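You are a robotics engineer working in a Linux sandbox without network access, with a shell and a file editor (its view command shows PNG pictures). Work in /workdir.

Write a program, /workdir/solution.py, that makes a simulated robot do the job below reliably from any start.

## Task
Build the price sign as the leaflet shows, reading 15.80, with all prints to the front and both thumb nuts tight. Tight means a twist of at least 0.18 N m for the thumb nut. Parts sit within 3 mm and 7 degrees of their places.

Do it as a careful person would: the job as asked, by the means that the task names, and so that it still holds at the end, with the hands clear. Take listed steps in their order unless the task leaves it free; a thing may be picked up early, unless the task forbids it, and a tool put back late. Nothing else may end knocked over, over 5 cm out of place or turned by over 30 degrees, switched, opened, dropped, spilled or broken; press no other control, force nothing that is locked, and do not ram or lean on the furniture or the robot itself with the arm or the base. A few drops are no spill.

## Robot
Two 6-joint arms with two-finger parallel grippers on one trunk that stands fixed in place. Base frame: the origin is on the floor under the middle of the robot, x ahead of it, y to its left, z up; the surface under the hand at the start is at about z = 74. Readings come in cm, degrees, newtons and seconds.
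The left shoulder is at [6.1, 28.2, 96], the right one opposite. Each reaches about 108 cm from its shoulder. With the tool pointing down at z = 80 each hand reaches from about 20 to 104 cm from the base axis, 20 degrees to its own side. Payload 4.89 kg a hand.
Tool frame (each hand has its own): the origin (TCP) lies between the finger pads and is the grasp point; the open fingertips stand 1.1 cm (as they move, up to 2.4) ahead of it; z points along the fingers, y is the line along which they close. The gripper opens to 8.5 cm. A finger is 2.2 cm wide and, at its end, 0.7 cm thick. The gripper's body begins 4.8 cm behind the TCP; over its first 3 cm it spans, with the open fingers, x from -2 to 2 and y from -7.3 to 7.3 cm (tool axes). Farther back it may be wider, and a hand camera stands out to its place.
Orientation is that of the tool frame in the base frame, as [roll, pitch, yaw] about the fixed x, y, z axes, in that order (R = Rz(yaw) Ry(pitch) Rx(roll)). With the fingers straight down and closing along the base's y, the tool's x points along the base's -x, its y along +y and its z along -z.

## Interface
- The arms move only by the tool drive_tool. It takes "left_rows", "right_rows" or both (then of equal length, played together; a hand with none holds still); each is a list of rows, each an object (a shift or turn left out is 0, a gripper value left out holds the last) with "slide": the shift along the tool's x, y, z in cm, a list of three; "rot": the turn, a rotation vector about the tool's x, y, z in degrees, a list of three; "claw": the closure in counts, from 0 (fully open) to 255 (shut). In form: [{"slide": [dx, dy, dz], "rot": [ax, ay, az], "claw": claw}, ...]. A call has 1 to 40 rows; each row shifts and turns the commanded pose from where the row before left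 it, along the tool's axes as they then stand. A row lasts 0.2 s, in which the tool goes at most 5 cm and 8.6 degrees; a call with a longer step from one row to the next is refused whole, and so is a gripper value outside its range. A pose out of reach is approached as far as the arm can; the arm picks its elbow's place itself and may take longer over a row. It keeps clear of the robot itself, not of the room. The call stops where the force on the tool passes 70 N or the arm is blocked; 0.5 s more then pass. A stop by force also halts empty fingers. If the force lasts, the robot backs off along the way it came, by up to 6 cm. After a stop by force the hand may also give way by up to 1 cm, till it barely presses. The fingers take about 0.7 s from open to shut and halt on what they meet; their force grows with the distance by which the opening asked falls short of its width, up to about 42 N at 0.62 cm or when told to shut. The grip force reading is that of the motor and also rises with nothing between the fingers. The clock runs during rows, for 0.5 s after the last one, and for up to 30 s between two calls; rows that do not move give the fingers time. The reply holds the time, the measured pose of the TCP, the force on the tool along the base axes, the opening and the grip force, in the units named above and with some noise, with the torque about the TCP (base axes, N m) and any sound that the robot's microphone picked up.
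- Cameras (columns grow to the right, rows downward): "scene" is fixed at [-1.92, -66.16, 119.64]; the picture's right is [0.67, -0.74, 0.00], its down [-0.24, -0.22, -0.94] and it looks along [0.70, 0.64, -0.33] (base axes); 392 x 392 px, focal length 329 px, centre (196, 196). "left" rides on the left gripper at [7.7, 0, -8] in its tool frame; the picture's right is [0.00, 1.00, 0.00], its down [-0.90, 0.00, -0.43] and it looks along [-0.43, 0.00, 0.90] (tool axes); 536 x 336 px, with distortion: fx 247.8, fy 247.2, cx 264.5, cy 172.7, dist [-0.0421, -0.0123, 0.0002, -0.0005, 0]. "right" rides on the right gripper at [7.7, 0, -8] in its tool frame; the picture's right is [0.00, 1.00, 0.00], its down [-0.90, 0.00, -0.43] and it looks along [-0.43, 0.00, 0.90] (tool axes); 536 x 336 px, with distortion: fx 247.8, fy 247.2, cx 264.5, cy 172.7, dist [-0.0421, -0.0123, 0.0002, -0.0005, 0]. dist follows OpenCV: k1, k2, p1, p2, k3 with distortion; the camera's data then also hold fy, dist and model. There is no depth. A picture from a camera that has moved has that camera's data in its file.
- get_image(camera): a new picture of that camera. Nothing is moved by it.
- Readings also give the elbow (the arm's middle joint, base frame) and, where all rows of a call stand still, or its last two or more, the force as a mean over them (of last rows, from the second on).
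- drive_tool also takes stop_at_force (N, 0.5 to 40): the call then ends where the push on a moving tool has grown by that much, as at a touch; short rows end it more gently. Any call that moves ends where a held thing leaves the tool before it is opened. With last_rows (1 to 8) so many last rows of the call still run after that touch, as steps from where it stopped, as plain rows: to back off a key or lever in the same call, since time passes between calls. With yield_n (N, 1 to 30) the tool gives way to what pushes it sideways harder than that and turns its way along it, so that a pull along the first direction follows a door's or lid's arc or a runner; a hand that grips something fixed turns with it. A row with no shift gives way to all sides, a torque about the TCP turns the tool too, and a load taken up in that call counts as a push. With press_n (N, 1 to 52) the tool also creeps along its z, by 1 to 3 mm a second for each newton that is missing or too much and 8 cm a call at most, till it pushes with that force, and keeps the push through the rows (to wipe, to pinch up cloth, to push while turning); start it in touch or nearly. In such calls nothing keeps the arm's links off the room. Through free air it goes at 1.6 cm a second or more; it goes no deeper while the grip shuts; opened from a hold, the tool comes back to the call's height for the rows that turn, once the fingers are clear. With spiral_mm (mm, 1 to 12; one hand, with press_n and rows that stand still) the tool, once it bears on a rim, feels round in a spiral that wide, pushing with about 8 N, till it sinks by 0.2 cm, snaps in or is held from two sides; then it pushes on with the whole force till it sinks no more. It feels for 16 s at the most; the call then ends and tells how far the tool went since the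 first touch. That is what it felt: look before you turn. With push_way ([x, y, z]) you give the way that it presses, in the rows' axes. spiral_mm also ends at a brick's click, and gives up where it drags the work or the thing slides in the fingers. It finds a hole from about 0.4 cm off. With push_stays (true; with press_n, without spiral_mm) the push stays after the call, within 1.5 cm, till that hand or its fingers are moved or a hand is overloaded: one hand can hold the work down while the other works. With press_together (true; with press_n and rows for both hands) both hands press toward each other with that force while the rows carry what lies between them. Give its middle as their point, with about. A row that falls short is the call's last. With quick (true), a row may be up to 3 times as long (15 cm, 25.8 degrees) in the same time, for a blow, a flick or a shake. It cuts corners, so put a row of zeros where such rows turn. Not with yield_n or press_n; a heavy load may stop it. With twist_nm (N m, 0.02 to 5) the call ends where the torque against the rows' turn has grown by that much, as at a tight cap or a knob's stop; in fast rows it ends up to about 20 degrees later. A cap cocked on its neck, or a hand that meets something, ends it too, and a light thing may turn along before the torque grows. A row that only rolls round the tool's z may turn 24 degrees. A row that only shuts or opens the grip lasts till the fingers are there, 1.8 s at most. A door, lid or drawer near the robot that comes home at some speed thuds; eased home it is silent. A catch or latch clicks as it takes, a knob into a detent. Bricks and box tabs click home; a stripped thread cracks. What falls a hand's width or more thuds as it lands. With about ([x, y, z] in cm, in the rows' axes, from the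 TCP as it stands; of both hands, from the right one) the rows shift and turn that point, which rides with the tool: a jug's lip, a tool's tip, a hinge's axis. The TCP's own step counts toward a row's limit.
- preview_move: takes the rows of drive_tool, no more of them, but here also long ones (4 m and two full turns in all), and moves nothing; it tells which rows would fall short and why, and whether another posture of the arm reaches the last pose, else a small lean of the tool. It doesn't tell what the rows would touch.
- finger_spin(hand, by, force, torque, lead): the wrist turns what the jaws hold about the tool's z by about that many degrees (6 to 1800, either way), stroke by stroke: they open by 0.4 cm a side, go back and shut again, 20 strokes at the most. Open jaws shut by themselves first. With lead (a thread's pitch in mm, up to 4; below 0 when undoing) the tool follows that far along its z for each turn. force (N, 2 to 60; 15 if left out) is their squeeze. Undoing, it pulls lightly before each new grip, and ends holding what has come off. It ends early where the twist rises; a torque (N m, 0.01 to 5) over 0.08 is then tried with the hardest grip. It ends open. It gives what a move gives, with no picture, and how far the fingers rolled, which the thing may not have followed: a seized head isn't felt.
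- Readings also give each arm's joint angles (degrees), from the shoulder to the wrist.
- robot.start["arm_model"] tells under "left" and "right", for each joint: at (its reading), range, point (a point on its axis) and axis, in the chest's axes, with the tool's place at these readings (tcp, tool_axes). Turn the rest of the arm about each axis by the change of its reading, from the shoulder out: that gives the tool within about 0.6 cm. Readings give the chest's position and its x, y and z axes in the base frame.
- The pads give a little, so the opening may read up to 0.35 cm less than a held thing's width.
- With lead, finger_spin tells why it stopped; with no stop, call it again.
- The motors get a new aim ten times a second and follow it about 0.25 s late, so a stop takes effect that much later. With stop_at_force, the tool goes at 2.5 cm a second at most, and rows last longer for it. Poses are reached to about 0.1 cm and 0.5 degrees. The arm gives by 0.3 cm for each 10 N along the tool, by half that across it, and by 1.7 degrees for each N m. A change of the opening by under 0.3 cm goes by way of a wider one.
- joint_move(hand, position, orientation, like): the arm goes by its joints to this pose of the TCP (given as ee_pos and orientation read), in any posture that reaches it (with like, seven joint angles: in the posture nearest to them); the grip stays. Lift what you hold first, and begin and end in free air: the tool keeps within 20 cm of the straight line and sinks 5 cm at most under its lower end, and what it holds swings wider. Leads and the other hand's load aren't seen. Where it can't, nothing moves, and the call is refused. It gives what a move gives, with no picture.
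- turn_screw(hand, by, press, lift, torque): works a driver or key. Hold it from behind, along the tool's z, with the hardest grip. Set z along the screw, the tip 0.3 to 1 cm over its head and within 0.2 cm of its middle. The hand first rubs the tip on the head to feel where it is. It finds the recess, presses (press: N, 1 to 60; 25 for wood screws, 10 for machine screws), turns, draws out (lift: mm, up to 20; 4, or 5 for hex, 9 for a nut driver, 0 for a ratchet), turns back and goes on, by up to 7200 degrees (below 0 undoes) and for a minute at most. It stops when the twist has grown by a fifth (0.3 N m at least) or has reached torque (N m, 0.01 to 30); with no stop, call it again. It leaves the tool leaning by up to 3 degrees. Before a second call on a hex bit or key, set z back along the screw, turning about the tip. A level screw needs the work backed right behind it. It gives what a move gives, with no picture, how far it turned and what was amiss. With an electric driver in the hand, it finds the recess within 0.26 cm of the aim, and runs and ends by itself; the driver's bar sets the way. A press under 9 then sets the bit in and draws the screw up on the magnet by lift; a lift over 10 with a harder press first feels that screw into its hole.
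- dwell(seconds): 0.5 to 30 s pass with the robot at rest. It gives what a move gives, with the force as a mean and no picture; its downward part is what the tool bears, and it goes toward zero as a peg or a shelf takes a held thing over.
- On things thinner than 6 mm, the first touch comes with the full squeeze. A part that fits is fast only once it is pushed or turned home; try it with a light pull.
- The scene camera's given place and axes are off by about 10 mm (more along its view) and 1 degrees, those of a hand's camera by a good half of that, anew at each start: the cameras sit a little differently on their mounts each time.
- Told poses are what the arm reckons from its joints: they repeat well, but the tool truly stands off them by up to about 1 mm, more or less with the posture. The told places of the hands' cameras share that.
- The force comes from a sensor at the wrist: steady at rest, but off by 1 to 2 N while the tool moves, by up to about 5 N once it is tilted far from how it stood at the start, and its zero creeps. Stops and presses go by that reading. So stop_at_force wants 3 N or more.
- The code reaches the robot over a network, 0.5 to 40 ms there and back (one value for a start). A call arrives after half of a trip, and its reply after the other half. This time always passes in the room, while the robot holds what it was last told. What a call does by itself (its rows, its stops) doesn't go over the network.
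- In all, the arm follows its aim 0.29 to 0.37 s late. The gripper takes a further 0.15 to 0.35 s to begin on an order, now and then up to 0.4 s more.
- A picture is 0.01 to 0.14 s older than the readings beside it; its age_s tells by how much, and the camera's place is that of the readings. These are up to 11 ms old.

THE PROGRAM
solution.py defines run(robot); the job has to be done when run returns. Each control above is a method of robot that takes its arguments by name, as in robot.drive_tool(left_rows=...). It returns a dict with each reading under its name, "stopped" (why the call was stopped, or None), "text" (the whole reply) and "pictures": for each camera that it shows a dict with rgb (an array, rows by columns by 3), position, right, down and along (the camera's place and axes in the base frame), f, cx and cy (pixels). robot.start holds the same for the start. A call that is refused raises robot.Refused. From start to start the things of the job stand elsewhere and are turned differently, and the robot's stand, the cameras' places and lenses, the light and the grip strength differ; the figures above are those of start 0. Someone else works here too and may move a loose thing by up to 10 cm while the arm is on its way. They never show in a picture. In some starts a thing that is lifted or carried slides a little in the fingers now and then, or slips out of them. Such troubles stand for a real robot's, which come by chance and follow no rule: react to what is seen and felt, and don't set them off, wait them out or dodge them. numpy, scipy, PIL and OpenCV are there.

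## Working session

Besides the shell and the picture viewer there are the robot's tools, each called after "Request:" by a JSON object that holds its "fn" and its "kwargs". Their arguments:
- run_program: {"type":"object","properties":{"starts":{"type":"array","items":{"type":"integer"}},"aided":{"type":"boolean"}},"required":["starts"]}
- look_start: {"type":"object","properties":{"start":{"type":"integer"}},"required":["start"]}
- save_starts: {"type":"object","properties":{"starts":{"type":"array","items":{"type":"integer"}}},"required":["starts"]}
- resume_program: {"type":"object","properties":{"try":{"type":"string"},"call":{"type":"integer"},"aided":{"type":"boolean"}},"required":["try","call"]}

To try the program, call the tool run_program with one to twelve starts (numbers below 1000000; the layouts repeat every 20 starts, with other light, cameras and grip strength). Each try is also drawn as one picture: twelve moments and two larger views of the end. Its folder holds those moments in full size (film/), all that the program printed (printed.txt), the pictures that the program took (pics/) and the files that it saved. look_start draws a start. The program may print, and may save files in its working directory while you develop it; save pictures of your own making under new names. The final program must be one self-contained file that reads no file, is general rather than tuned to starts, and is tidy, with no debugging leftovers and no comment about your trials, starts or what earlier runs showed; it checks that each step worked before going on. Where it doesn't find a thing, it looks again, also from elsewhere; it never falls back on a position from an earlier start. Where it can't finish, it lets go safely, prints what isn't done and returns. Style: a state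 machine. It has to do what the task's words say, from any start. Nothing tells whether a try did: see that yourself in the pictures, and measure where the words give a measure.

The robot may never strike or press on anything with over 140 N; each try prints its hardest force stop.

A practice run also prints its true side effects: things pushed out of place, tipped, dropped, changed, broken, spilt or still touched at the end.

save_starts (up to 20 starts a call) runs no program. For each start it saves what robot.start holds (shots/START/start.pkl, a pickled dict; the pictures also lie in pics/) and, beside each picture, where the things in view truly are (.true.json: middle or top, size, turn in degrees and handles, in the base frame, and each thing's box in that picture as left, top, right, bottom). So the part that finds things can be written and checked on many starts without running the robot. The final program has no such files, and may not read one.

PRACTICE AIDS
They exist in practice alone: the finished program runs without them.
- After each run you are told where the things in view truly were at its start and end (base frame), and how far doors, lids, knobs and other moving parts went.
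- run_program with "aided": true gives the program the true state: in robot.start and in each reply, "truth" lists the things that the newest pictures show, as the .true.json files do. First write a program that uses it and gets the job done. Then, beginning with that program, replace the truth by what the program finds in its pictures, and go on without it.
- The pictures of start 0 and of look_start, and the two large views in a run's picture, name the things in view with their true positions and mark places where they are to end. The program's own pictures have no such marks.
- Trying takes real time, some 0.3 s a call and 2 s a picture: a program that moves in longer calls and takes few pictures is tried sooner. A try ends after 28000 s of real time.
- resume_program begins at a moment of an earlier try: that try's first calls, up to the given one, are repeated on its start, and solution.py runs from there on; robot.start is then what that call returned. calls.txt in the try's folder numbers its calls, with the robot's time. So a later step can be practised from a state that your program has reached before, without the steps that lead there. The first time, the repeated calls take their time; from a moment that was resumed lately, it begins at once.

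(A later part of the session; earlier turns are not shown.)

```bash
cd /workdir && cat src/m_job.py
```

```text
# ---------------------------------------------------------------- the job

class Handling:
    """How a kind of part is handled. grip: height of the grasp point over its foot; width: its size between
    the fingers; seat: height of its place over the table. Over that place, it first meets the sign at entry,
    and has gone in once it is below slack. beside: the way to a bare spot as high as the place."""

    def __init__(self, grip, width, seat, entry, slack, beside=None):
        self.grip, self.width, self.seat, self.entry, self.slack, self.beside = grip, width, seat, entry, slack, beside
        self.hover = max(entry, PLATE + TILE_HEIGHT - seat) + SAG + 1.7


HANDLING = {'tile': Handling(7.0, 0.8, PLATE, 1.2, 0.6, (0, 2.2)), 'post': Handling(14.5, 2.0, PLATE, 2.8, 1.8, (0, 3)),
            'bar': Handling(2.6, 1.8, 8.8, 11.2, 3.0), 'board': Handling(7.2, 0.4, 10.2, 9.8, 3.0),
            'rail': Handling(2.55, 2.4, 17.6, 2.4, 1.0), 'nut': Handling(2.7, 2.56, 18.8, 1.2, 0.85, (3, 0)),
            'star': Handling(8.0, 0.4, 18.8, 1.4, 0.65, (3.5, 0))}
STEPS = [(name, x) for name, x in POCKETS.items()] + \
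        [('post', -POST_X), ('post', POST_X), ('bar', 0), ('board', 0), ('rail', 0),
         ('nut', -POST_X), ('nut', POST_X), ('star', 0)]
HOMES = {'left': planar(31, 38, 112, 0) @ DOWN, 'right': planar(33, -48, 112, 0) @ DOWN}
SURVEY = {'left': ((43, 29, 12), (72, 29, 0), (56, 6, 12)), 'right': ((43, -33, 12), (72, -31, 0), (71, -6, 0))}
NUDGES = ((0, 0.14), (0, -0.14), (0.17, 0), (-0.17, 0))
PROBED_TO = {'bar': 0.25, 'board': 0.25, 'rail': 1.6}
POSE_DOUBT = spread(0.03, 0.03, 0.03, 0.06, 0.06, 0.06)
MOUNT_DOUBT = spread(0.6, 0.6, 0.6, 1.5, 1.5, 1.5)
GROOVED = ('bar', 'board')
SLOT_STEPS = step_grid((1.5, 31), STILL, STILL, STILL, STILL, STILL)
SEAT_STEPS = step_grid(STILL, STILL, (1.4, 15), (6, 7), (4, 5), STILL)
MOST_SETBACKS = 12
MOST_PINCHES = 12
MOST_DOUBTS = 4
MOST_OFFERS = 5
MEETING_SPOTS, MEETING_HEIGHT = [(x, y) for x in (48, 56, 64) for y in (-10, 0, 10)], TABLE_HEIGHT + 27
HELD_STEPS = step_grid((0.6, 7), (0.4, 5), (0.3, 3), (8, 5), STILL, (3, 5))
NUT_TWIST = 0.26
OVERTRAVEL = 0.8


class Grip:
    """A way to hold a part: the arm, the tool's pose in the part's frame, and the turn of the part in its seat."""

    def __init__(self, arm, flip, lean, height, seat_yaw):
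        self.arm, self.seat_yaw, self.key = arm, seat_yaw, (arm.side, flip, lean, seat_yaw)
        self.hold = planar(0, 0, height, flip) @ turn('y', lean) @ DOWN
        self.room, self.score = -99.0, -99.0


class Job:
    """A state machine: each state is a method that returns the name of the next."""

    def __init__(self, robot):
        self.robot, self.scene = robot, Scene()
        self.arms = {side: Arm(robot, side) for side in ('left', 'right')}
        self.state, self.arm = 'survey', self.arms['right']
        self.floor = TABLE_HEIGHT + 26
        self.base, self.calibrated, self.overview, self.rounds = None, False, [], 0
        self.unread, self.lost, self.resume = [], None, None
        self.doubts, self.unconfirmed = 0, []
        self.step, self.setbacks, self.failed_grips = 0, 0, []
        self.part, self.grip, self.side_view = None, None, None
        self.leads, self.false_leads, self.oriented = [], [], False
        self.pinch, self.pinched, self.giver, self.offers = None, [], None, 0

    def advance(self):
        try:
            self.state = getattr(self, self.state)()
        except (Trouble, self.robot.Refused, ValueError) as trouble:
            if isinstance(trouble, ValueError): note('VALUEERROR', __import__('traceback').format_exc())
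            self.state = self.setback(trouble)

    def setback(self, trouble):
        """The state in which to go on after something went wrong."""
        self.count(trouble)
        if self.state in ('give_up', 'finish'):
            return 'end'
        if self.setbacks > MOST_SETBACKS:
            return 'give_up'
        if self.giver is not None and self.arm.load is not None:
            return 'part_hands'
        if self.arm.lost_load:
            return 'recover'
        if self.arm.load is not None:
            return 'set_down' if self.pinch else 'put_back'
        return 'withdraw' if self.part else 'search' if self.lost else 'read' if self.unread else 'survey'

    def count(self, trouble):
        say(f'{self.state}: {trouble}')
        note('SETBACK', self.state, trouble)
        self.setbacks += 1

    # ------------------------------------------------------------ helpers

    @property
    def how(self):
        return HANDLING[self.part.kind]

    def obstacles(self, arm, *skip):
        idle = [Body([box('unknown', (-5, 10.5), both(16), (-40, 2.5))], home)
                for side, home in HOMES.items() if side != arm.side]
        bodies = self.scene.things + self.scene.walls() + (self.scene.hand or idle)
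        return Obstacles([body for body in bodies if body not in skip], self.floor)

    def other(self, arm):
        return self.arms['left' if arm.side == 'right' else 'right']

    def use(self, arm):
        """Send the other arm home and go on with this one."""
        if self.arm is not arm:
            self.go_home(self.arm)
        self.arm = arm

    def go_home(self, arm):
        if gap(arm.pose, HOMES[arm.side])[0] > 3:
            arm.travel(HOMES[arm.side], self.obstacles(arm))

    def stand_up(self):
        """Raise the empty hand, and bring it upright if it leans far."""
        arm = self.arm
        arm.slide(shift(z=np.clip(TABLE_HEIGHT + 32 - arm.aim[2, 3], 0, 8)) @ arm.aim, 1.5, stop_at_force=30)
        if lean_of(arm.aim) > 35:
            x, y, z = arm.aim[:3, 3]
            arm.travel(planar(np.clip(x, 42, 65), np.clip(y, -35, 35), max(z, TABLE_HEIGHT + 30), 0) @ DOWN,
                       self.obstacles(arm))

    def peek(self, target, yaw, distances, leans, turns=(0,)):
        """A picture of the target from the first viewpoint that the arm can get to; None if there is none."""
        arm, obstacles = self.arm, self.obstacles(self.arm)
        inward = -np.sign(HOMES[arm.side][1, 3])
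        choices = [(i + 1.5 * j + abs(more) / 15 + aside / 5, distance, lean, more, aside)
                   for i, distance in enumerate(distances) for j, lean in enumerate(leans)
                   for more in turns for aside in (0, 5, 10)]
        for _, distance, lean, more, aside in sorted(choices):
            path = arm.route(shift(y=inward * aside) @ arm.facing(target, yaw + more, distance, lean), obstacles)
            if path is not None:
                arm.follow(path)
                arm.insist(arm.stopped in (None, FELL_SHORT))
                return arm.look()
        return None

    def study(self, *viewpoints):
        view = self.peek(*viewpoints)
        if view is None:
            raise Trouble(f'the {self.arm.side} arm has no free way to a viewpoint')
        return view

    def wide_views(self, spot):
        views = [self.peek((spot[0] + dx, spot[1] + dy, TABLE_HEIGHT), yaw, (38, 43, 34, 49, 54), (lean, lean - 12),
                           (0, 20, -20)) for dx, dy, yaw, lean in ((-3, -9, -10, 0), (3, 9, 10, 15))]
        return [v for v in views if v is not None]

    def look_over(self):
        """Pictures of the whole table from both hands; each round takes them from elsewhere."""
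        back, yaw = ((0, 0), (5, 20), (3, -20))[self.rounds % 3]
        self.rounds, self.overview = self.rounds + 1, []
        for side, spots in SURVEY.items():
            self.use(self.arms[side])
            arm, views = self.arm, []
            for x, y, lean in spots:
                path = arm.route(planar(x - back, y, 109, yaw) @ turn('y', lean) @ DOWN, self.obstacles(arm))
                if path is not None:
                    arm.follow(path)
                    arm.insist(arm.stopped in (None, FELL_SHORT))
                views.append(arm.look())
            if not arm.camera.balanced:
                arm.camera.balance(views, PALETTE[TABLE] / table_colour(views))
            self.overview += views

    def seek(self, thing, then):
        if thing is self.part and (thing.astray or thing.kind not in PATCHES):
            thing.astray = True
            raise Trouble(f'the {thing.name} is not where it was')
        self.count(f'the {thing.name} is not where it was')
        self.lost, self.resume = thing, then
        return 'search' if self.setbacks <= MOST_SETBACKS else 'give_up'

    def seat(self, yaw, dx=0.0, dy=0.0):
        return self.base.pose @ planar(STEPS[self.step][1] + dx, dy, self.how.seat, yaw)

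    def over(self, place, height):
        """The tool's pose that has the held part at that height over a place."""
        return shift(z=height) @ place @ inv(self.arm.load.pose)

    def lower(self, place, entry, clear=0.0):
        """Feel the held part down to a place, slowly from over the entry on, or from the height clear if that is more;
        gives the height at which it stops. Between the posts it stops just short, for a push would spread them."""
        arm, foot, height = self.arm, self.arm.load.pose[:3, 3], max(entry + SAG, clear)
        start = self.over(place, height)
        if start[2, 3] > arm.aim[2, 3]:
            arm.rise(start[2, 3] - arm.aim[2, 3], 0.7)
        if arm.slide(start, 1.0, stop_at_force=8):
            arm.settle(start, foot, 0.05)
            level, kind = shift(z=-height) @ arm.aim, self.part.kind
            probed = kind in PROBED_TO and place[2, 3] > TABLE_HEIGHT + RACK_RIM
            if not probed or (arm.probe(shift(z=PROBED_TO[kind]) @ level) and kind not in GROOVED):
                arm.feel(shift(z=-OVERTRAVEL) @ level)
        note('stopped', str(arm.stopped)[:20], arm.force, arm.torque, brief(inv(place) @ arm.pose @ arm.load.pose))
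        return apply(arm.pose, foot)[2] - place[2, 3]

    def gauge(self, height):
        """Touch the held part, which stopped at that height, down beside its place to learn how far it has slid
        in the fingers."""
        (dx, dy), entry = self.how.beside, self.how.entry
        spot = self.seat(self.grip.seat_yaw, -dx if STEPS[self.step][1] > 0 else dx, dy)
        slid = self.lower(spot, entry, height + entry + 0.3)
        note('SLID', slid)
        if slid > 3.9:
            raise Trouble(f'the {self.part.name} meets something on its way down')
        self.arm.load.pose = self.arm.load.pose @ shift(z=-slid)
        return slid

    def let_go(self, pose, carrier):
        """Open the fingers, at first only so far that they catch the part if it rocks, and rise."""
        part, arm, width = self.part, self.arm, self.arm.held_width
        part.pose, part.carrier, arm.load = pose, carrier, None
        self.scene.things.append(part)
        arm.open(width + 0.35, wait=4)
        arm.open(width + (PINCH_GAP if self.pinch else 1.4))
        if self.pinch or lean_of(arm.pose) > 30:
            arm.back_off(6.0)
        elif part.kind != 'nut' or carrier is not self.base:
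            arm.rise(part.height - self.how.grip + 5.0)

    def grips(self, arm):
        """The ways for the arm to hold the part, best first."""
        part, how, options = self.part, self.how, []
        now, later = self.obstacles(arm, part), self.obstacles(arm, part, *self.scene.hand)
        seat_yaws = {'post': (180 * (STEPS[self.step][1] > 0),), 'bar': (0, 180), 'rail': (0, 180), 'nut': (0, 180)}

        def ease(T, obstacles, rise, wanted):
            there = arm.reach(T)
            if there is None or arm.reach(shift(z=rise) @ T) is None:
                return -99.0, -99.0
            joints = there[0]
            room = arm.room([T], obstacles, joints, opening=how.width + 1.4)[0]
            return room, min(room, wanted) - 0.002 * abs(joints[5]) - 0.01 * max(0, 60 - joints[2])

        flips = (180, 0, 90, 270, 45, 135, 225, 315) if part.kind == 'nut' else (180, 0)
        leans = (0,) if part.kind in ('bar', 'rail', 'nut') else (0, -8, 8, -15, 15, -22, 22)
        for flip, lean, yaw in product(flips, leans, seat_yaws.get(part.kind, (0,))):
            grip = Grip(arm, flip, lean, how.grip, yaw - flip * (part.kind == 'nut'))
            here, first = ease(part.pose @ grip.hold, now, 8, 1.8)
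            there, second = ease(self.seat(grip.seat_yaw) @ grip.hold, later, how.hover + 2, 1.0)
            grip.room = min(here, there)
            grip.score = first + second - 0.03 * abs(lean) - 1.5 * self.failed_grips.count(grip.key)
            options.append(grip)
        return sorted(options, key=lambda grip: -grip.score)

    def best_arm(self):
        def fitness(arm):
            across = max(0.0, -np.sign(HOMES[arm.side][1, 3]) * self.part.pose[1, 3])
            return self.grips(arm)[0].score - 0.04 * across + 0.1 * (arm is self.arm)

        return max(self.arms.values(), key=fitness)

    def near_seat(self, reach):
        return np.linalg.norm(self.part.pose[:2, 3] - self.seat(0)[:2, 3]) < reach

    # ------------------------------------------------------------ states: getting to know the table

    def survey(self):
        scene = self.scene
        self.look_over()
        scene.front_edge, scene.left_edge = table_edges(self.overview)
        if self.calibrated:
            return 'inventory'
        scene.things = []
        for kind in ('base', 'leaflet'):
            scene.discover(kind, scene.map(self.overview), 0.8)
        if not scene.every('base'):
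            raise Trouble('the base was not found')
        self.base = scene.every('base')[0]
        Fit(self.overview, {self.base: ON_TABLE}, mount=MOUNT_DOUBT / 2)
        scene.discover('post rack', scene.map(self.overview), 0.8)
        note('edge', scene.front_edge, scene.left_edge, *[f'{t.kind[:5]} {max(m[0] for m in t.matches):.2f}' for t in scene.things if not t.carrier])
        return 'calibrate'

    def calibrate(self):
        """Learn how each camera sits on its hand, from close pictures of the base."""
        scene, base, views = self.scene, self.base, []
        self.floor = TABLE_HEIGHT + (10 if scene.every('post rack') and scene.every('leaflet') else 20)
        for arm in sorted(self.arms.values(), key=lambda arm: arm is not self.arm):
            self.use(arm)
            for yaw, lean in ((-80, 15), (0, -12), (0, 25), (80, 15)):
                views.append(self.peek(apply(base.pose, (0, 0, 2)), yaw, (24, 28, 32, 37), (lean, lean - 10)))
        views = [v for v in views if v is not None]
        mounts = [arm.camera.mount for arm in self.arms.values()]
        Fit(views, {base: ON_TABLE}, scene.around(base), mount=MOUNT_DOUBT, reaches=(16, 10, 6, 3), spacing=7)
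        fit = Fit(views, {base: spread(1, 1, 0.1, 0.05, 0.05, 2)}, scene.around(base), mount=MOUNT_DOUBT,
                  slip=POSE_DOUBT, reaches=(3, 2))
        note('base', brief(base.pose), *[fit.support(base, v) for v in views])
        good = [v.camera for v in views if fit.support(base, v) > 0.6]
        if any(good.count(arm.camera) < 3 for arm in self.arms.values()):
< truncated 54 characters >mounts):
                arm.camera.mount = mount
            raise Trouble('the close pictures of the base do not agree')
        self.calibrated = True
        return 'inventory'

    def inventory(self):
        scene = self.scene
        scene.things, strictness = [self.base], max(0.7, 1 - 0.1 * self.setbacks)
        scene.discover('leaflet', scene.map(self.overview))
        area = scene.map(self.overview)
        for kind in scene.missing():
            scene.discover(kind, area, strictness)
        note('found', scene.missing(), *[f'{t.kind[:5]} {max(m[0] for m in t.matches):.2f}' for t in scene.things[1:] if not t.carrier])
        check(self, 'inventory')
        if set(scene.missing()) - ({'leaflet'} if self.setbacks > 1 else set()):
            raise Trouble('not found: ' + ', '.join(scene.missing()))
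        self.floor = TABLE_HEIGHT
        self.unread = [t for kind in ('tile rack', 'star rack', 'board rack') for t in scene.every(kind)]
        return 'read'

    def read(self):
        """Read the prints in one rack, which also tells which side is the front."""
        scene, rack = self.scene, self.unread[0]
        self.use(self.arms['left' if rack.pose[1, 3] > 0 else 'right'])
        yaw = yaw_of(rack.pose) + 90 + (0, 12, -12)[self.setbacks % 3]
        view = self.study(apply(rack.pose, (0, 0, 4)), yaw, (24, 28), (-22, -12, 0), (0, 15, -15, 30, -30))
        support = scene.refine(rack, [view], 1.6)
        if support < SURE:
            return self.seek(rack, 'read')
        parts = scene.riders(rack)
        names = [read_front(view, part) for part in parts]
        note('read', rack.kind, support, names)
        if not any(names):
            scene.move(rack, rack.pose @ turn('z', 180))
        if not all(names):
            raise Trouble(f'the prints in the {rack.name} were not read')
        for part, name in zip(parts, names):
            part.label(name)
            part.print = print_on(view, part)
        self.unread.pop(0)
        absent = {name for name, _ in STEPS} - {t.name for t in scene.things}
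        if absent and not self.unread:
            self.unread = scene.every('tile rack')
            raise Trouble('no tile reads ' + ', '.join(sorted(absent)))
        if self.unread:
            return 'read'
        self.setbacks = 0
        return 'choose'

    def search(self):
        """Find a thing that has been moved: from above its old place, else from all over the table."""
        scene, thing = self.scene, self.lost
        x, y = thing.pose[:2, 3]
        yaws = (0,) if thing.kind == 'nut' else yaw_of(thing.pose) + np.arange(-75, 76, 3)
        views = self.wide_views((x, y))
        found = bool(views) and scene.locate(thing, Map(views, (x - 32, x + 32), (y - 32, y + 32)), yaws, 0.9, 13.0)
        note('search', thing.kind, found, [(round(m[0], 2), brief(m[2])[[0, 1, 5]]) for m in thing.matches], error(self, thing))
        if not found and self.arm.load is None:
            self.look_over()
            found = scene.locate(thing, scene.map(self.overview), yaws, 0.85)
        if not found:
            self.resume = 'read' if self.unread else 'choose'
            if thing is self.part:
                thing.astray, self.lost = True, None
            raise Trouble(f'the {thing.name} was not found')
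        if self.resume == 'choose' and self.part and self.setbacks > 1:
            self.part.astray |= np.linalg.norm(thing.pose[:2, 3] - (x, y)) < 1
        self.lost = None
        return self.resume

    # ------------------------------------------------------------ states: one part after the other

    def choose(self):
        if self.step == len(STEPS):
            return 'finish'
        if self.lost is not None:
            return 'search'
        name, x = STEPS[self.step]
        if self.part is None:
            spot = apply(self.base.pose, (x, 0, 0))
            waiting = [t for t in self.scene.things if t.name == name and not t.placed]
            self.part = min(waiting, key=lambda t: np.linalg.norm(t.pose[:3, 3] - spot))
        if self.giver is not None:
            return 'hand_over'
        if self.part.astray:
            return 'recover'
        self.use(self.best_arm())
        return 'find'

    def find(self):
        """Look at the part from the side."""
        part = self.part
        yaw = 0 if part.root.kind == 'nut' else wrap(yaw_of(part.root.pose) + 90, 180)
        self.side_view = self.study(apply(part.pose, (0, 0, 0.6 * part.height)), yaw, (20, 24, 28, 34), (0, -10),
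                                    (0, 25, -25, 50, -50))
        support = self.scene.refine(part.root, [self.side_view], 1.2)
        note('found', self.arm.side, support, error(self, part))
        return 'approach' if support > SURE else self.seek(part.root, 'choose')

    def approach(self):
        """Bring the open fingers over the part, and measure it from there."""
        scene, part, arm, how = self.scene, self.part, self.arm, self.how
        arm.open(how.width + 2.4)
        rise = part.height - how.grip + (7.5 if part.kind in ('bar', 'rail') else 4.0)
        for self.grip in self.grips(arm)[:6]:
            path = arm.route(shift(z=rise) @ part.pose @ self.grip.hold, self.obstacles(arm))
            if path is not None and self.grip.room > 0.1:
                break
            self.failed_grips.append(self.grip.key)
        else:
            part.astray |= self.setbacks > 1
            raise Trouble(f'the {arm.side} hand has no free way to the {part.name}')
        arm.insist(arm.follow(path))
        view = arm.look()
        check(self, 'above')
        body, views = scene.whole(part.root), [self.side_view, view]
        fit = Fit(views, {body: spread(1, 1, 0.05, 0.1, 0.1, 3)}, scene.around(part.root), slip=POSE_DOUBT,
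                  reaches=(5, 3, 2.5))
        supports = [fit.support(body, v) for v in views]
        if (supports[1] if part.astray else min(supports)) < 0.35:
            note('above', *supports)
            return self.seek(part.root, 'choose')
        told = view.tool @ inv(view.slip) @ inv(view.tool) @ body.pose
        scene.move(part.root, planar(*told[:3, 3], yaw_of(told)))
        note('above', self.grip.key, self.grip.room, *supports, error(self, part))
        if part.carrier not in (None, self.base):
            scene.align(views, part.carrier)
            support, miss = scene.measure(part, views, SLOT_STEPS, spread(0.5, 0.03, 0.03, 0.1, 0.1, 0.3))
            note('own', support, brief(miss))
            if support < 0.3 and self.setbacks:
                part.astray = True
                return self.seek(part, 'choose')
            if abs(miss[0, 3]) > 0.25 and part.kind != 'post':
                part.pose = part.pose @ shift(miss[0, 3])
        if part.kind == 'nut' and part.carrier is self.base:
            return 'tighten'
        angle = groove_turn(views, part) if part.kind == 'post' else 0
        if angle:
            part.pose = part.pose @ turn('z', angle)
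            self.count('the groove of the post faces another way')
            return 'approach' if self.setbacks <= MOST_SETBACKS else 'give_up'
        return 'grasp'

    def grasp(self):
        part, arm, how = self.part, self.arm, self.how
        goal = planar(*part.pose[:3, 3], yaw_of(part.pose)) @ self.grip.hold
        arm.open(how.width + 1.4)
        arm.insist(arm.slide(shift(z=1.5) @ goal, 1.0, stop_at_force=8) and arm.feel(goal, 8, 0.3))
        arm.settle(goal, within=0.08)
        arm.shut()
        if not how.width - 0.3 < arm.opening < how.width + 0.3:
            raise Trouble(f'the fingers did not close on the {part.name}')
        note('gripped', arm.opening, arm.squeeze, arm.force)
        if part.home is None and not part.astray:
            part.home = part.carrier, inv(part.root.pose) @ part.pose if part.carrier else part.pose
        part.astray = False
        self.scene.things.remove(part)
        arm.load = Body(part.solids, frame((inv(arm.pose) @ part.pose)[:3, 3] * (1, 0, 1), self.grip.hold[:3, :3].T))
        arm.held_width = how.width
        if self.giver is not None:
            return 'part_hands'
        depth = how.entry + 1.5 if self.near_seat(1.5) else 4.0 if part.kind == 'post' else 3.0
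        arm.insist(arm.slide(shift(z=depth) @ arm.aim, 0.5, stop_at_force=12))
        look(self, 'lifted')
        return 'carry'

    def carry(self):
        """Bring the part over its place and see that the base is still there; a broad part would hide it."""
        arm, obstacles = self.arm, self.obstacles(self.arm)
        near = np.sign(apply(inv(self.base.pose), arm.chain.points[0])[1])
        for aside in (7 * near, -7 * near, 0) if self.part.kind in ('bar', 'rail') else (0,):
            path = arm.route(self.over(self.seat(self.grip.seat_yaw, 0, aside), self.how.hover), obstacles)
            if path is not None:
                break
        else:
            raise Trouble(f'the {arm.side} arm has no free way to the sign')
        arm.insist(arm.follow(path))
        found = self.scene.confirm(self.base, arm.look())
        check(self, 'carried')
        note('base', float(found), error(self, self.base))
        if not found:
            return self.seek(self.base, 'carry')
        if aside:
            arm.insist(arm.slide(self.over(self.seat(self.grip.seat_yaw), self.how.hover), 2.0))
        return 'insert'

    def insert(self):
        """Feel the part down into its place. If it stops early, see whether it only hangs lower in the fingers;
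        if one end caught on a post, move it away from that; else try a little to each side."""
        part, how, arm = self.part, self.how, self.arm
        nudges, dx, dy, free = list(NUDGES), 0.0, 0.0, arm.torque
        for _ in range(7):
            place = self.seat(self.grip.seat_yaw, dx, dy)
            height = self.lower(place, how.entry)
            if height > how.slack and how.beside and height - self.gauge(height) < how.slack:
                height = self.lower(place, how.entry)
            look(self, 'inserted')
            if height < 0.15 - OVERTRAVEL:
                raise Trouble(f'nothing bears the {part.name}')
            if height < how.slack:
                self.let_go(self.seat(self.grip.seat_yaw), self.base)
                return 'tighten' if part.kind == 'nut' else 'verify'
            tipping = (arm.torque - free) @ self.base.pose[:3, 1]
            note('tipping', tipping)
            if part.kind in GROOVED and abs(tipping) > 0.7 * TOUCH_TORQUE:
                dx += 0.14 * np.sign(tipping)
            elif nudges:
                dx, dy = nudges.pop(0)
            else:
                break
        raise Trouble(f'the {part.name} does not go in')

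    def tighten(self):
        """Spin the nut down, then make sure by a slow turn that it holds the twist."""
        arm, how = self.arm, self.how
        goal = shift(z=0.5) @ self.part.pose @ self.grip.hold
        arm.open(how.width + 1.4)
        arm.insist(arm.feel(goal, 12, 0.3))
        arm.settle(goal, within=0.06)
        for calls in range(7):
            arm.read(self.robot.finger_spin(hand=arm.side, by=1800, force=15, torque=0.35, lead=1.0))
            arm.aim = arm.pose
            note('spin', arm.text.split('\n')[-3:], brief(arm.pose))
            if arm.stopped or calls > 1:
                arm.shut()
                if arm.opening < how.width - 0.5:
                    raise Trouble('the nut is not on its stud')
                before = heading(arm.pose)
                arm.follow(between(arm.aim, arm.aim @ turn('z', 30), 30), twist_nm=NUT_TWIST)
                tight = 'torque grew' in (arm.stopped or '')
                note('check', arm.opening, str(arm.stopped)[:150], before - heading(arm.pose))
                arm.open(how.width + 1.4)
                if tight:
                    arm.rise(4.0)
                    return 'verify'
        raise Trouble('the nut does not get tight')

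    def verify(self):
        """Measure from above and from the side how the part sits in the sign."""
        scene, part = self.scene, self.part
        views, yaw = [self.arm.look()], wrap(yaw_of(self.base.pose) + 90, 180)
        views.append(self.peek(apply(part.pose, (0, 0, 0.5 * part.height)), yaw, (24, 28, 33), (-22, -10),
                               (0, 20, -20, 40, -40)))
        views = [v for v in views if v is not None]
        check(self, 'verify')
        scene.align(views, self.base)
        share, miss = scene.measure(part, views, SEAT_STEPS, spread(0.15, 0.1, 0.5, 2, 1.5, 1))
        middle = np.array([0, 0, part.height / 2])
        offset = np.abs(apply(miss, middle) - middle).max()
        leans = [scene.post_lean(post, views) for post in scene.every('post') if part.kind in GROOVED]
        angle = gap(miss, np.eye(4))[1] + (part.kind == 'post' and groove_turn(views, part) or 0)
        note('verify', share, brief(miss), np.array(leans), error(self, part))
        if share < 0.35 or offset > 0.25 or angle > 6 or np.abs(leans).max(initial=0) > 0.2:
            note('VERIFY FAILED')
            self.doubts += 1
            if self.doubts <= MOST_DOUBTS:
                part.astray = share < 0.35 or offset > 1.0
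                part.pose = part.pose @ miss if part.astray else self.seat(self.grip.seat_yaw, 0.8 * sum(leans))
                raise Trouble(f'the {part.name} does not sit right')
            self.unconfirmed.append(part.name)
        part.placed, self.part = True, None
        self.step, self.setbacks, self.doubts = self.step + 1, 0, 0
        self.failed_grips, self.false_leads, self.pinched = [], [], []
        return 'choose'

    # ------------------------------------------------------------ states: putting things right

    def withdraw(self):
        """Open the empty fingers and rise, to begin the step anew."""
        arm = self.arm
        if self.grip is not None:
            self.failed_grips.append(self.grip.key)
        arm.open(max(arm.opening + 0.6, self.how.width + 1.4))
        self.stand_up()
        return 'choose'

    def put_back(self):
        """Set the part down, so that it can be measured and taken afresh."""
        scene, part, arm = self.scene, self.part, self.arm
        if self.setbacks > 2:
            self.failed_grips.append(self.grip.key)
        arm.rise(np.clip(TABLE_HEIGHT + 36 - arm.aim[2, 3], 0, 3), 0.7)
        if part.kind == 'post' or part.home is None:
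            carrier, place = None, scene.free_places(part, shift(z=TABLE_HEIGHT), arm.pose @ arm.load.pose)[0]
        else:
            carrier, place = part.home
        hover = self.how.hover if part.kind == 'tile' else 5.5
        arm.travel(self.over(place if carrier is None else carrier.pose @ place, hover), self.obstacles(arm))
        if carrier is not None:
            scene.confirm(carrier, arm.look())
            place = carrier.pose @ place
        self.lower(place, 0.0 if carrier is None else RACK_RIM - RACK_FLOOR)
        self.let_go(place, carrier)
        return 'choose'
```

```bash
cd /workdir && ls runs/032_start157/ | head -80; grep -n "def free_places" -A32 src/g_scene.py; cat tools/dev.py | head -120
```

```text
calls.txt
film
film.png
log.pkl
notes.txt
pics
printed.txt
solution.py
state_carry_105.pkl
state_carry_135.pkl
state_carry_163.pkl
state_carry_190.pkl
state_carry_79.pkl
state_choose_120.pkl
state_choose_149.pkl
state_choose_176.pkl
state_choose_300.pkl
state_choose_64.pkl
state_choose_92.pkl
state_examine_200.pkl
state_examine_227.pkl
state_examine_255.pkl
state_examine_282.pkl
state_examine_308.pkl
state_examine_335.pkl
state_examine_378.pkl
state_examine_421.pkl
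state_examine_464.pkl
state_examine_506.pkl
state_examine_549.pkl
state_examine_592.pkl
state_examine_634.pkl
state_grasp_127.pkl
state_grasp_156.pkl
state_grasp_183.pkl
state_grasp_73.pkl
state_grasp_99.pkl
state_insert_108.pkl
state_insert_138.pkl
state_insert_166.pkl
state_insert_82.pkl
state_inventory_50.pkl
state_last_648.pkl
state_recover_192.pkl
state_recover_300.pkl
state_rescue_210.pkl
state_rescue_237.pkl
state_rescue_265.pkl
state_rescue_292.pkl
state_rescue_318.pkl
state_rescue_345.pkl
state_rescue_388.pkl
state_rescue_431.pkl
state_rescue_474.pkl
state_rescue_516.pkl
state_rescue_559.pkl
state_rescue_602.pkl
state_rescue_644.pkl
state_set_down_218.pkl
state_set_down_245.pkl
state_set_down_273.pkl
state_set_down_326.pkl
state_set_down_368.pkl
state_set_down_412.pkl
state_set_down_454.pkl
state_set_down_497.pkl
state_set_down_540.pkl
state_set_down_583.pkl
state_set_down_625.pkl
state_verify_116.pkl
state_verify_145.pkl
state_verify_172.pkl
state_verify_88.pkl
140:    def free_places(self, part, rest, near):
141-        """Poses of a part that rests that way on the table with room all round; the best and nearest first."""
142-        brink = Body([box('unknown', (0, self.front_edge + 3), both(200), (0, 100))], np.eye(4))
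143-        others, places = Obstacles(self.things + self.walls() + [brink], 0), []
144-        rest = shift(*-apply(rest, np.mean(bounds(part.solids), 0))[:2]) @ rest
145-        spots = np.array([shift(x, y) for x in range(41, 78, 3) for y in range(-36, 37, 3)])
146-        for yaw in range(0, 360, 30):
147-            pose = turn('z', yaw) @ rest
148-            balls = body_balls(Body(part.solids, pose))
149-            rooms = others.clearances(spots, balls[np.linspace(0, len(balls) - 1, 12).astype(int)])
150-            merits = np.minimum(rooms, 12) - 0.05 * np.linalg.norm(spots[:, :2, 3] - near[:2, 3], axis=1)
151-            places += [(merits[k] - 0.01 * gap(pose, near)[1], spots[k] @ pose) for k in np.argsort(-merits)[:40:8]]
152-        return [pose for _, pose in sorted(places, key=lambda place: -place[0])]
153-
154-    def patches(self, thing):
155-        patches = list(PATCHES[thing.kind])
156-        for rider in self.riders(thing):
157-            if rider.kind in RIDER_PATCHES and not rider.placed:
158-                tint, width = RIDER_PATCHES[rider.kind]
159-                patches.append(Patch(tint, 6.0, both(width, (inv(thing.pose) @ rider.pose)[0, 3]), both(0.7), None, True))
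160-        return patches
161-
162-    def vacant(self, thing, x, y):
163-        """Where on a grid the thing's middle could be without lying in another thing."""
164-        free = np.ones(x.shape, bool)
165-        for other in self.things:
166-            if other is not thing and other.carrier is None:
167-                low, high = bounds(other.solids)
168-                local = apply(inv(other.pose), np.stack([x, y, np.full_like(x, TABLE_HEIGHT)], -1))[..., :2]
169-                free &= (np.maximum(low[:2] - local, local - high[:2]) > 0.9).any(-1)
170-        return free
171-
172-    def locate(self, thing, area, yaws, strictness=1.0, within=999.0):
import pickle,sys,glob,os,time
import numpy as np,cv2
np.set_printoptions(precision=3,suppress=True,linewidth=200)
open('/tmp/all.py','w').write(''.join(open(f).read() for f in sorted(glob.glob('/workdir/src/[a-w]_*.py')))); exec(compile(open('/tmp/all.py').read(),'/tmp/all.py','exec'))
_a=np.radians(25.45)
NOM=frame((7.7,0,-8),np.array([[0,1,0],[-np.cos(_a),0,-np.sin(_a)],[-np.sin(_a),0,np.cos(_a)]]).T)
def campose(p):
    return frame(p['position'],Rotation.from_matrix(np.column_stack([p['right'],p['down'],p['along']])).as_matrix())
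def toolpose(r,h): return frame(r[h+'_ee_pos'],Rotation.from_euler('xyz',r[h+'_orientation'],degrees=True).as_matrix())
def crude_fingers(o):
    return [box('unknown',(-1.6,1.8),(s*(o/2-0.4),s*(o/2+1.9)),(-4,2.9-1.2*(o/8.5)**2)) for s in(-1,1)]+[box('unknown',(-2.2,2.2),(s*(o/2-0.4),s*7.6),(-8,-0.6-1.2*(o/8.5)**2)) for s in(-1,1)]
def load(run,src='cam',fingers=None):
    L=pickle.load(open(f'/workdir/runs/{run}/log.pkl','rb')); cams={};V={}
    for name,h,r,p in L:
        if h=='scene': continue
        cams.setdefault(h,Camera(p,NOM.copy()))
        T=campose(p)@inv(NOM) if src=='cam' or h+'_ee_pos' not in r else toolpose(r,h)
        V[name]=View(cams[h],p['rgb'],T,(fingers or crude_fingers)(r.get(h+'_opening',8.5))); V[name].reading=r; V[name].hand=h
    return cams,V
def draw(view,edges,s=3,crop=None,gamma=0.8):
    im=cv2.resize((255*(view.rgb[...,::-1]/255)**gamma).astype(np.uint8),None,fx=s,fy=s,interpolation=cv2.INTER_CUBIC)
    for e in edges:
        if e.view is not view or not len(e.points): continue
        at,_=e.project(); m=e.misses()
        for p,mm,st in zip(at,m,e.strength):
            c=(0,255,0) if abs(mm)<0.4 and st>.15 else (255,255,0) if abs(mm)<0.8 and st>.15 else (255,0,255) if st>.15 else (255,0,0)
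            cv2.circle(im,tuple(np.round(((p+0.5)*s-0.5)*8).astype(int)),8,c,-1,cv2.LINE_AA,3)
    if crop is not None: x0,y0,x1,y1=crop; im=im[y0*s:y1*s,x0*s:x1*s]
    return im
def rectify(view,T,xs,ys,res=40):
    x=np.arange(xs[0],xs[1],1/res);y=np.arange(ys[1],ys[0],-1/res)
    P=np.stack([*np.meshgrid(x,y),np.zeros((len(y),len(x)))],-1)
    return view.sample(view.pixels(apply(T,P)))
def tile_imgs(ims,cols):
    h=max(i.shape[0] for i in ims); w=max(i.shape[1] for i in ims); rows=(len(ims)+cols-1)//cols
    M=np.zeros((rows*h,cols*w,3),np.uint8)
    for k,i in enumerate(ims):
        r,c=divmod(k,cols); M[r*h:r*h+i.shape[0],c*w:c*w+i.shape[1]]=i
    return M
def geofit(edges,make,p0,free,sig=None):
    """refine named geometry params together with nothing else (poses fixed)"""
    from scipy.optimize import least_squares
    S0=make(p0); loc=[]
    for e in edges:
        l=np.zeros_like(e.points)
        for k in np.unique(e.owner): m=e.owner==k; l[m]=apply(inv(S0[k].pose),e.points[m])/S0[k].half
        loc.append(l)
    def setp(x):
        p={**p0,**dict(zip(free,x))}; S=make(p)
        for e,l in zip(edges,loc):
            for k in np.unique(e.owner): m=e.owner==k; e.points[m]=apply(S[k].pose,l[m]*S[k].half)
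        return p
    x0=np.array([p0[k] for k in free])
    def res(x):
        setp(x); return np.concatenate([e.misses()*np.sqrt(e.strength) for e in edges if len(e.points)]+[(x-x0)*3])
    r=least_squares(res,x0,loss='cauchy',f_scale=0.4,diff_step=1e-4,max_nfev=15)
    return setp(r.x)
def bundle(F,makers,p0,free,sig=0.3,lens=None,iters=4):
    """joint refinement of the Fit's unknowns and geometry params. makers: {body: fn(p)->solids}"""
    edges=[e for e in F.edges if len(e.points)]
    loc={}
    for e in edges:
        if e.body in makers:
            S0=e.body.solids; l=np.zeros_like(e.points)
            for k in np.unique(e.owner): m=e.owner==k; l[m]=apply(inv(S0[k].pose),e.points[m])/S0[k].half
            loc[id(e)]=l
    def setp(p):
        for b,mk in makers.items(): b.solids=mk(p)
        for e in edges:
            if id(e) in loc:
                S=e.body.solids
                for k in np.unique(e.owner): m=e.owner==k; e.points[m]=apply(S[k].pose,loc[id(e)][m]*S[k].half)
        for c,(f0,c0) in (lens or {}).items():
            c.focal=f0*(1+p['df']/100); c.centre=c0+np.array([p['dcx'],p['dcy']])*10
    p=dict(p0); n=6*len(F.unknowns); st=np.concatenate([e.strength for e in edges])
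    for it in range(iters):
        setp(p); r=np.concatenate([e.misses() for e in edges]); J=np.zeros((len(r),n+len(free))); o=0
        for e in edges:
            sl=slice(o,o+len(e.points)); o+=len(e.points)
            for k,(thing,_,_) in enumerate(F.unknowns):
                if thing is e.body: J[sl,6*k:6*k+6]=e.slopes(inv(e.view.pose)@e.body.pose)
                elif thing is e.view.camera: J[sl,6*k:6*k+6]=-e.slopes(np.eye(4))
                elif thing is e.view: J[sl,6*k:6*k+6]=-e.slopes(inv(e.view.camera.mount))
        for j,name in enumerate(free):
            setp({**p,name:p[name]+1e-3}); J[:,n+j]=(np.concatenate([e.misses() for e in edges])-r)*1e3
        w=st/(1+(r/0.6)**2)**2/0.36; H=J.T@(J*w[:,None]); g=J.T@(r*w)
        for k,(thing,name,al) in enumerate(F.unknowns):
            i=np.arange(6*k,6*k+6); H[i,i]+=1/al**2; g[i]+=frame_step(inv(F.priors[k])@getattr(thing,name))/al**2
        for j,name in enumerate(free): H[n+j,n+j]+=1/sig**2; g[n+j]+=(p[name]-p0[name])/sig**2
        d=-np.linalg.solve(H,g)
        for k,(thing,name,_) in enumerate(F.unknowns): setattr(thing,name,getattr(thing,name)@step_frame(d[6*k:6*k+6]))
        for j,name in enumerate(free): p[name]+=d[n+j]
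    setp(p); return p
def mad(F): return round(float(np.median(np.abs(np.concatenate([e.misses()[e.strength>.3] for e in F.edges if len(e.points)])))),3)
def show(p): return {k:round(float(v),3) for k,v in p.items()}
def mnt(c): return np.r_[c.mount[:3,3],np.degrees(frame_step(inv(NOM)@c.mount)[3:])]
M12={'right':[7.744,.448,-8.017,-.007,-.148,-.47],'left':[7.957,.208,-8.119,-.541,.681,-.134]}
def setmount(cams,M=M12):
    for h,c in cams.items(): c.mount=frame(M[h][:3],NOM[:3,:3]@Rotation.from_rotvec(M[h][3:],degrees=True).as_matrix())
def gridimg(im,xs,ys,res,gain=1.0,gamma=0.8,label=''):
    M=(255*np.clip(im*gain/255,0,1)**gamma).astype(np.uint8)[...,::-1].copy()
    for X in np.arange(np.ceil(xs[0]),xs[1]): u=int((X-xs[0])*res); cv2.line(M,(u,0),(u,10),(255,0,0)); cv2.putText(M,str(int(X)),(u-4,22),0,.4,(255,0,0))
    for Y in np.arange(np.ceil(ys[0]),ys[1]): v=int((ys[1]-Y)*res); cv2.line(M,(0,v),(10,v),(255,0,0)); cv2.putText(M,str(int(Y)),(12,v+4),0,.4,(255,0,0))
    cv2.putText(M,label,(30,M.shape[0]-6),0,.45,(0,255,0)); return M
def rect(v,T,xs,ys,res,**k): return gridimg(rectify(v,T,xs,ys,res),xs,ys,res,**k)
UP=turn('x',90)
exec(compile(open('/workdir/src/z_dev.py').read(),'z_dev','exec'))
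class FakeTap:
    seen={}
def state(run,pat='last'):
    f=sorted(glob.glob(f'/workdir/runs/{run}/state_{pat}*.pkl'))[0]; return undump(f,FakeTap())
def loadrun(run,job=None):
    """[(call,label,side,view,truth)] for each hand picture of a dev run"""
    job=job or state(run); L=pickle.load(open(f'/workdir/runs/{run}/log.pkl','rb'))
    gets=[l for l in L if l[1]=='get_image']; pics=sorted(glob.glob(f'/workdir/runs/{run}/pics/*.png'),key=lambda f:int(os.path.basename(f).split('_')[0]))[-len(gets):]
    last=None; out=[]; k=0
    for l in L:
        if l[1]!='get_image':
            if 'left_ee_pos' in l[4]: last=l[4]
            continue
```

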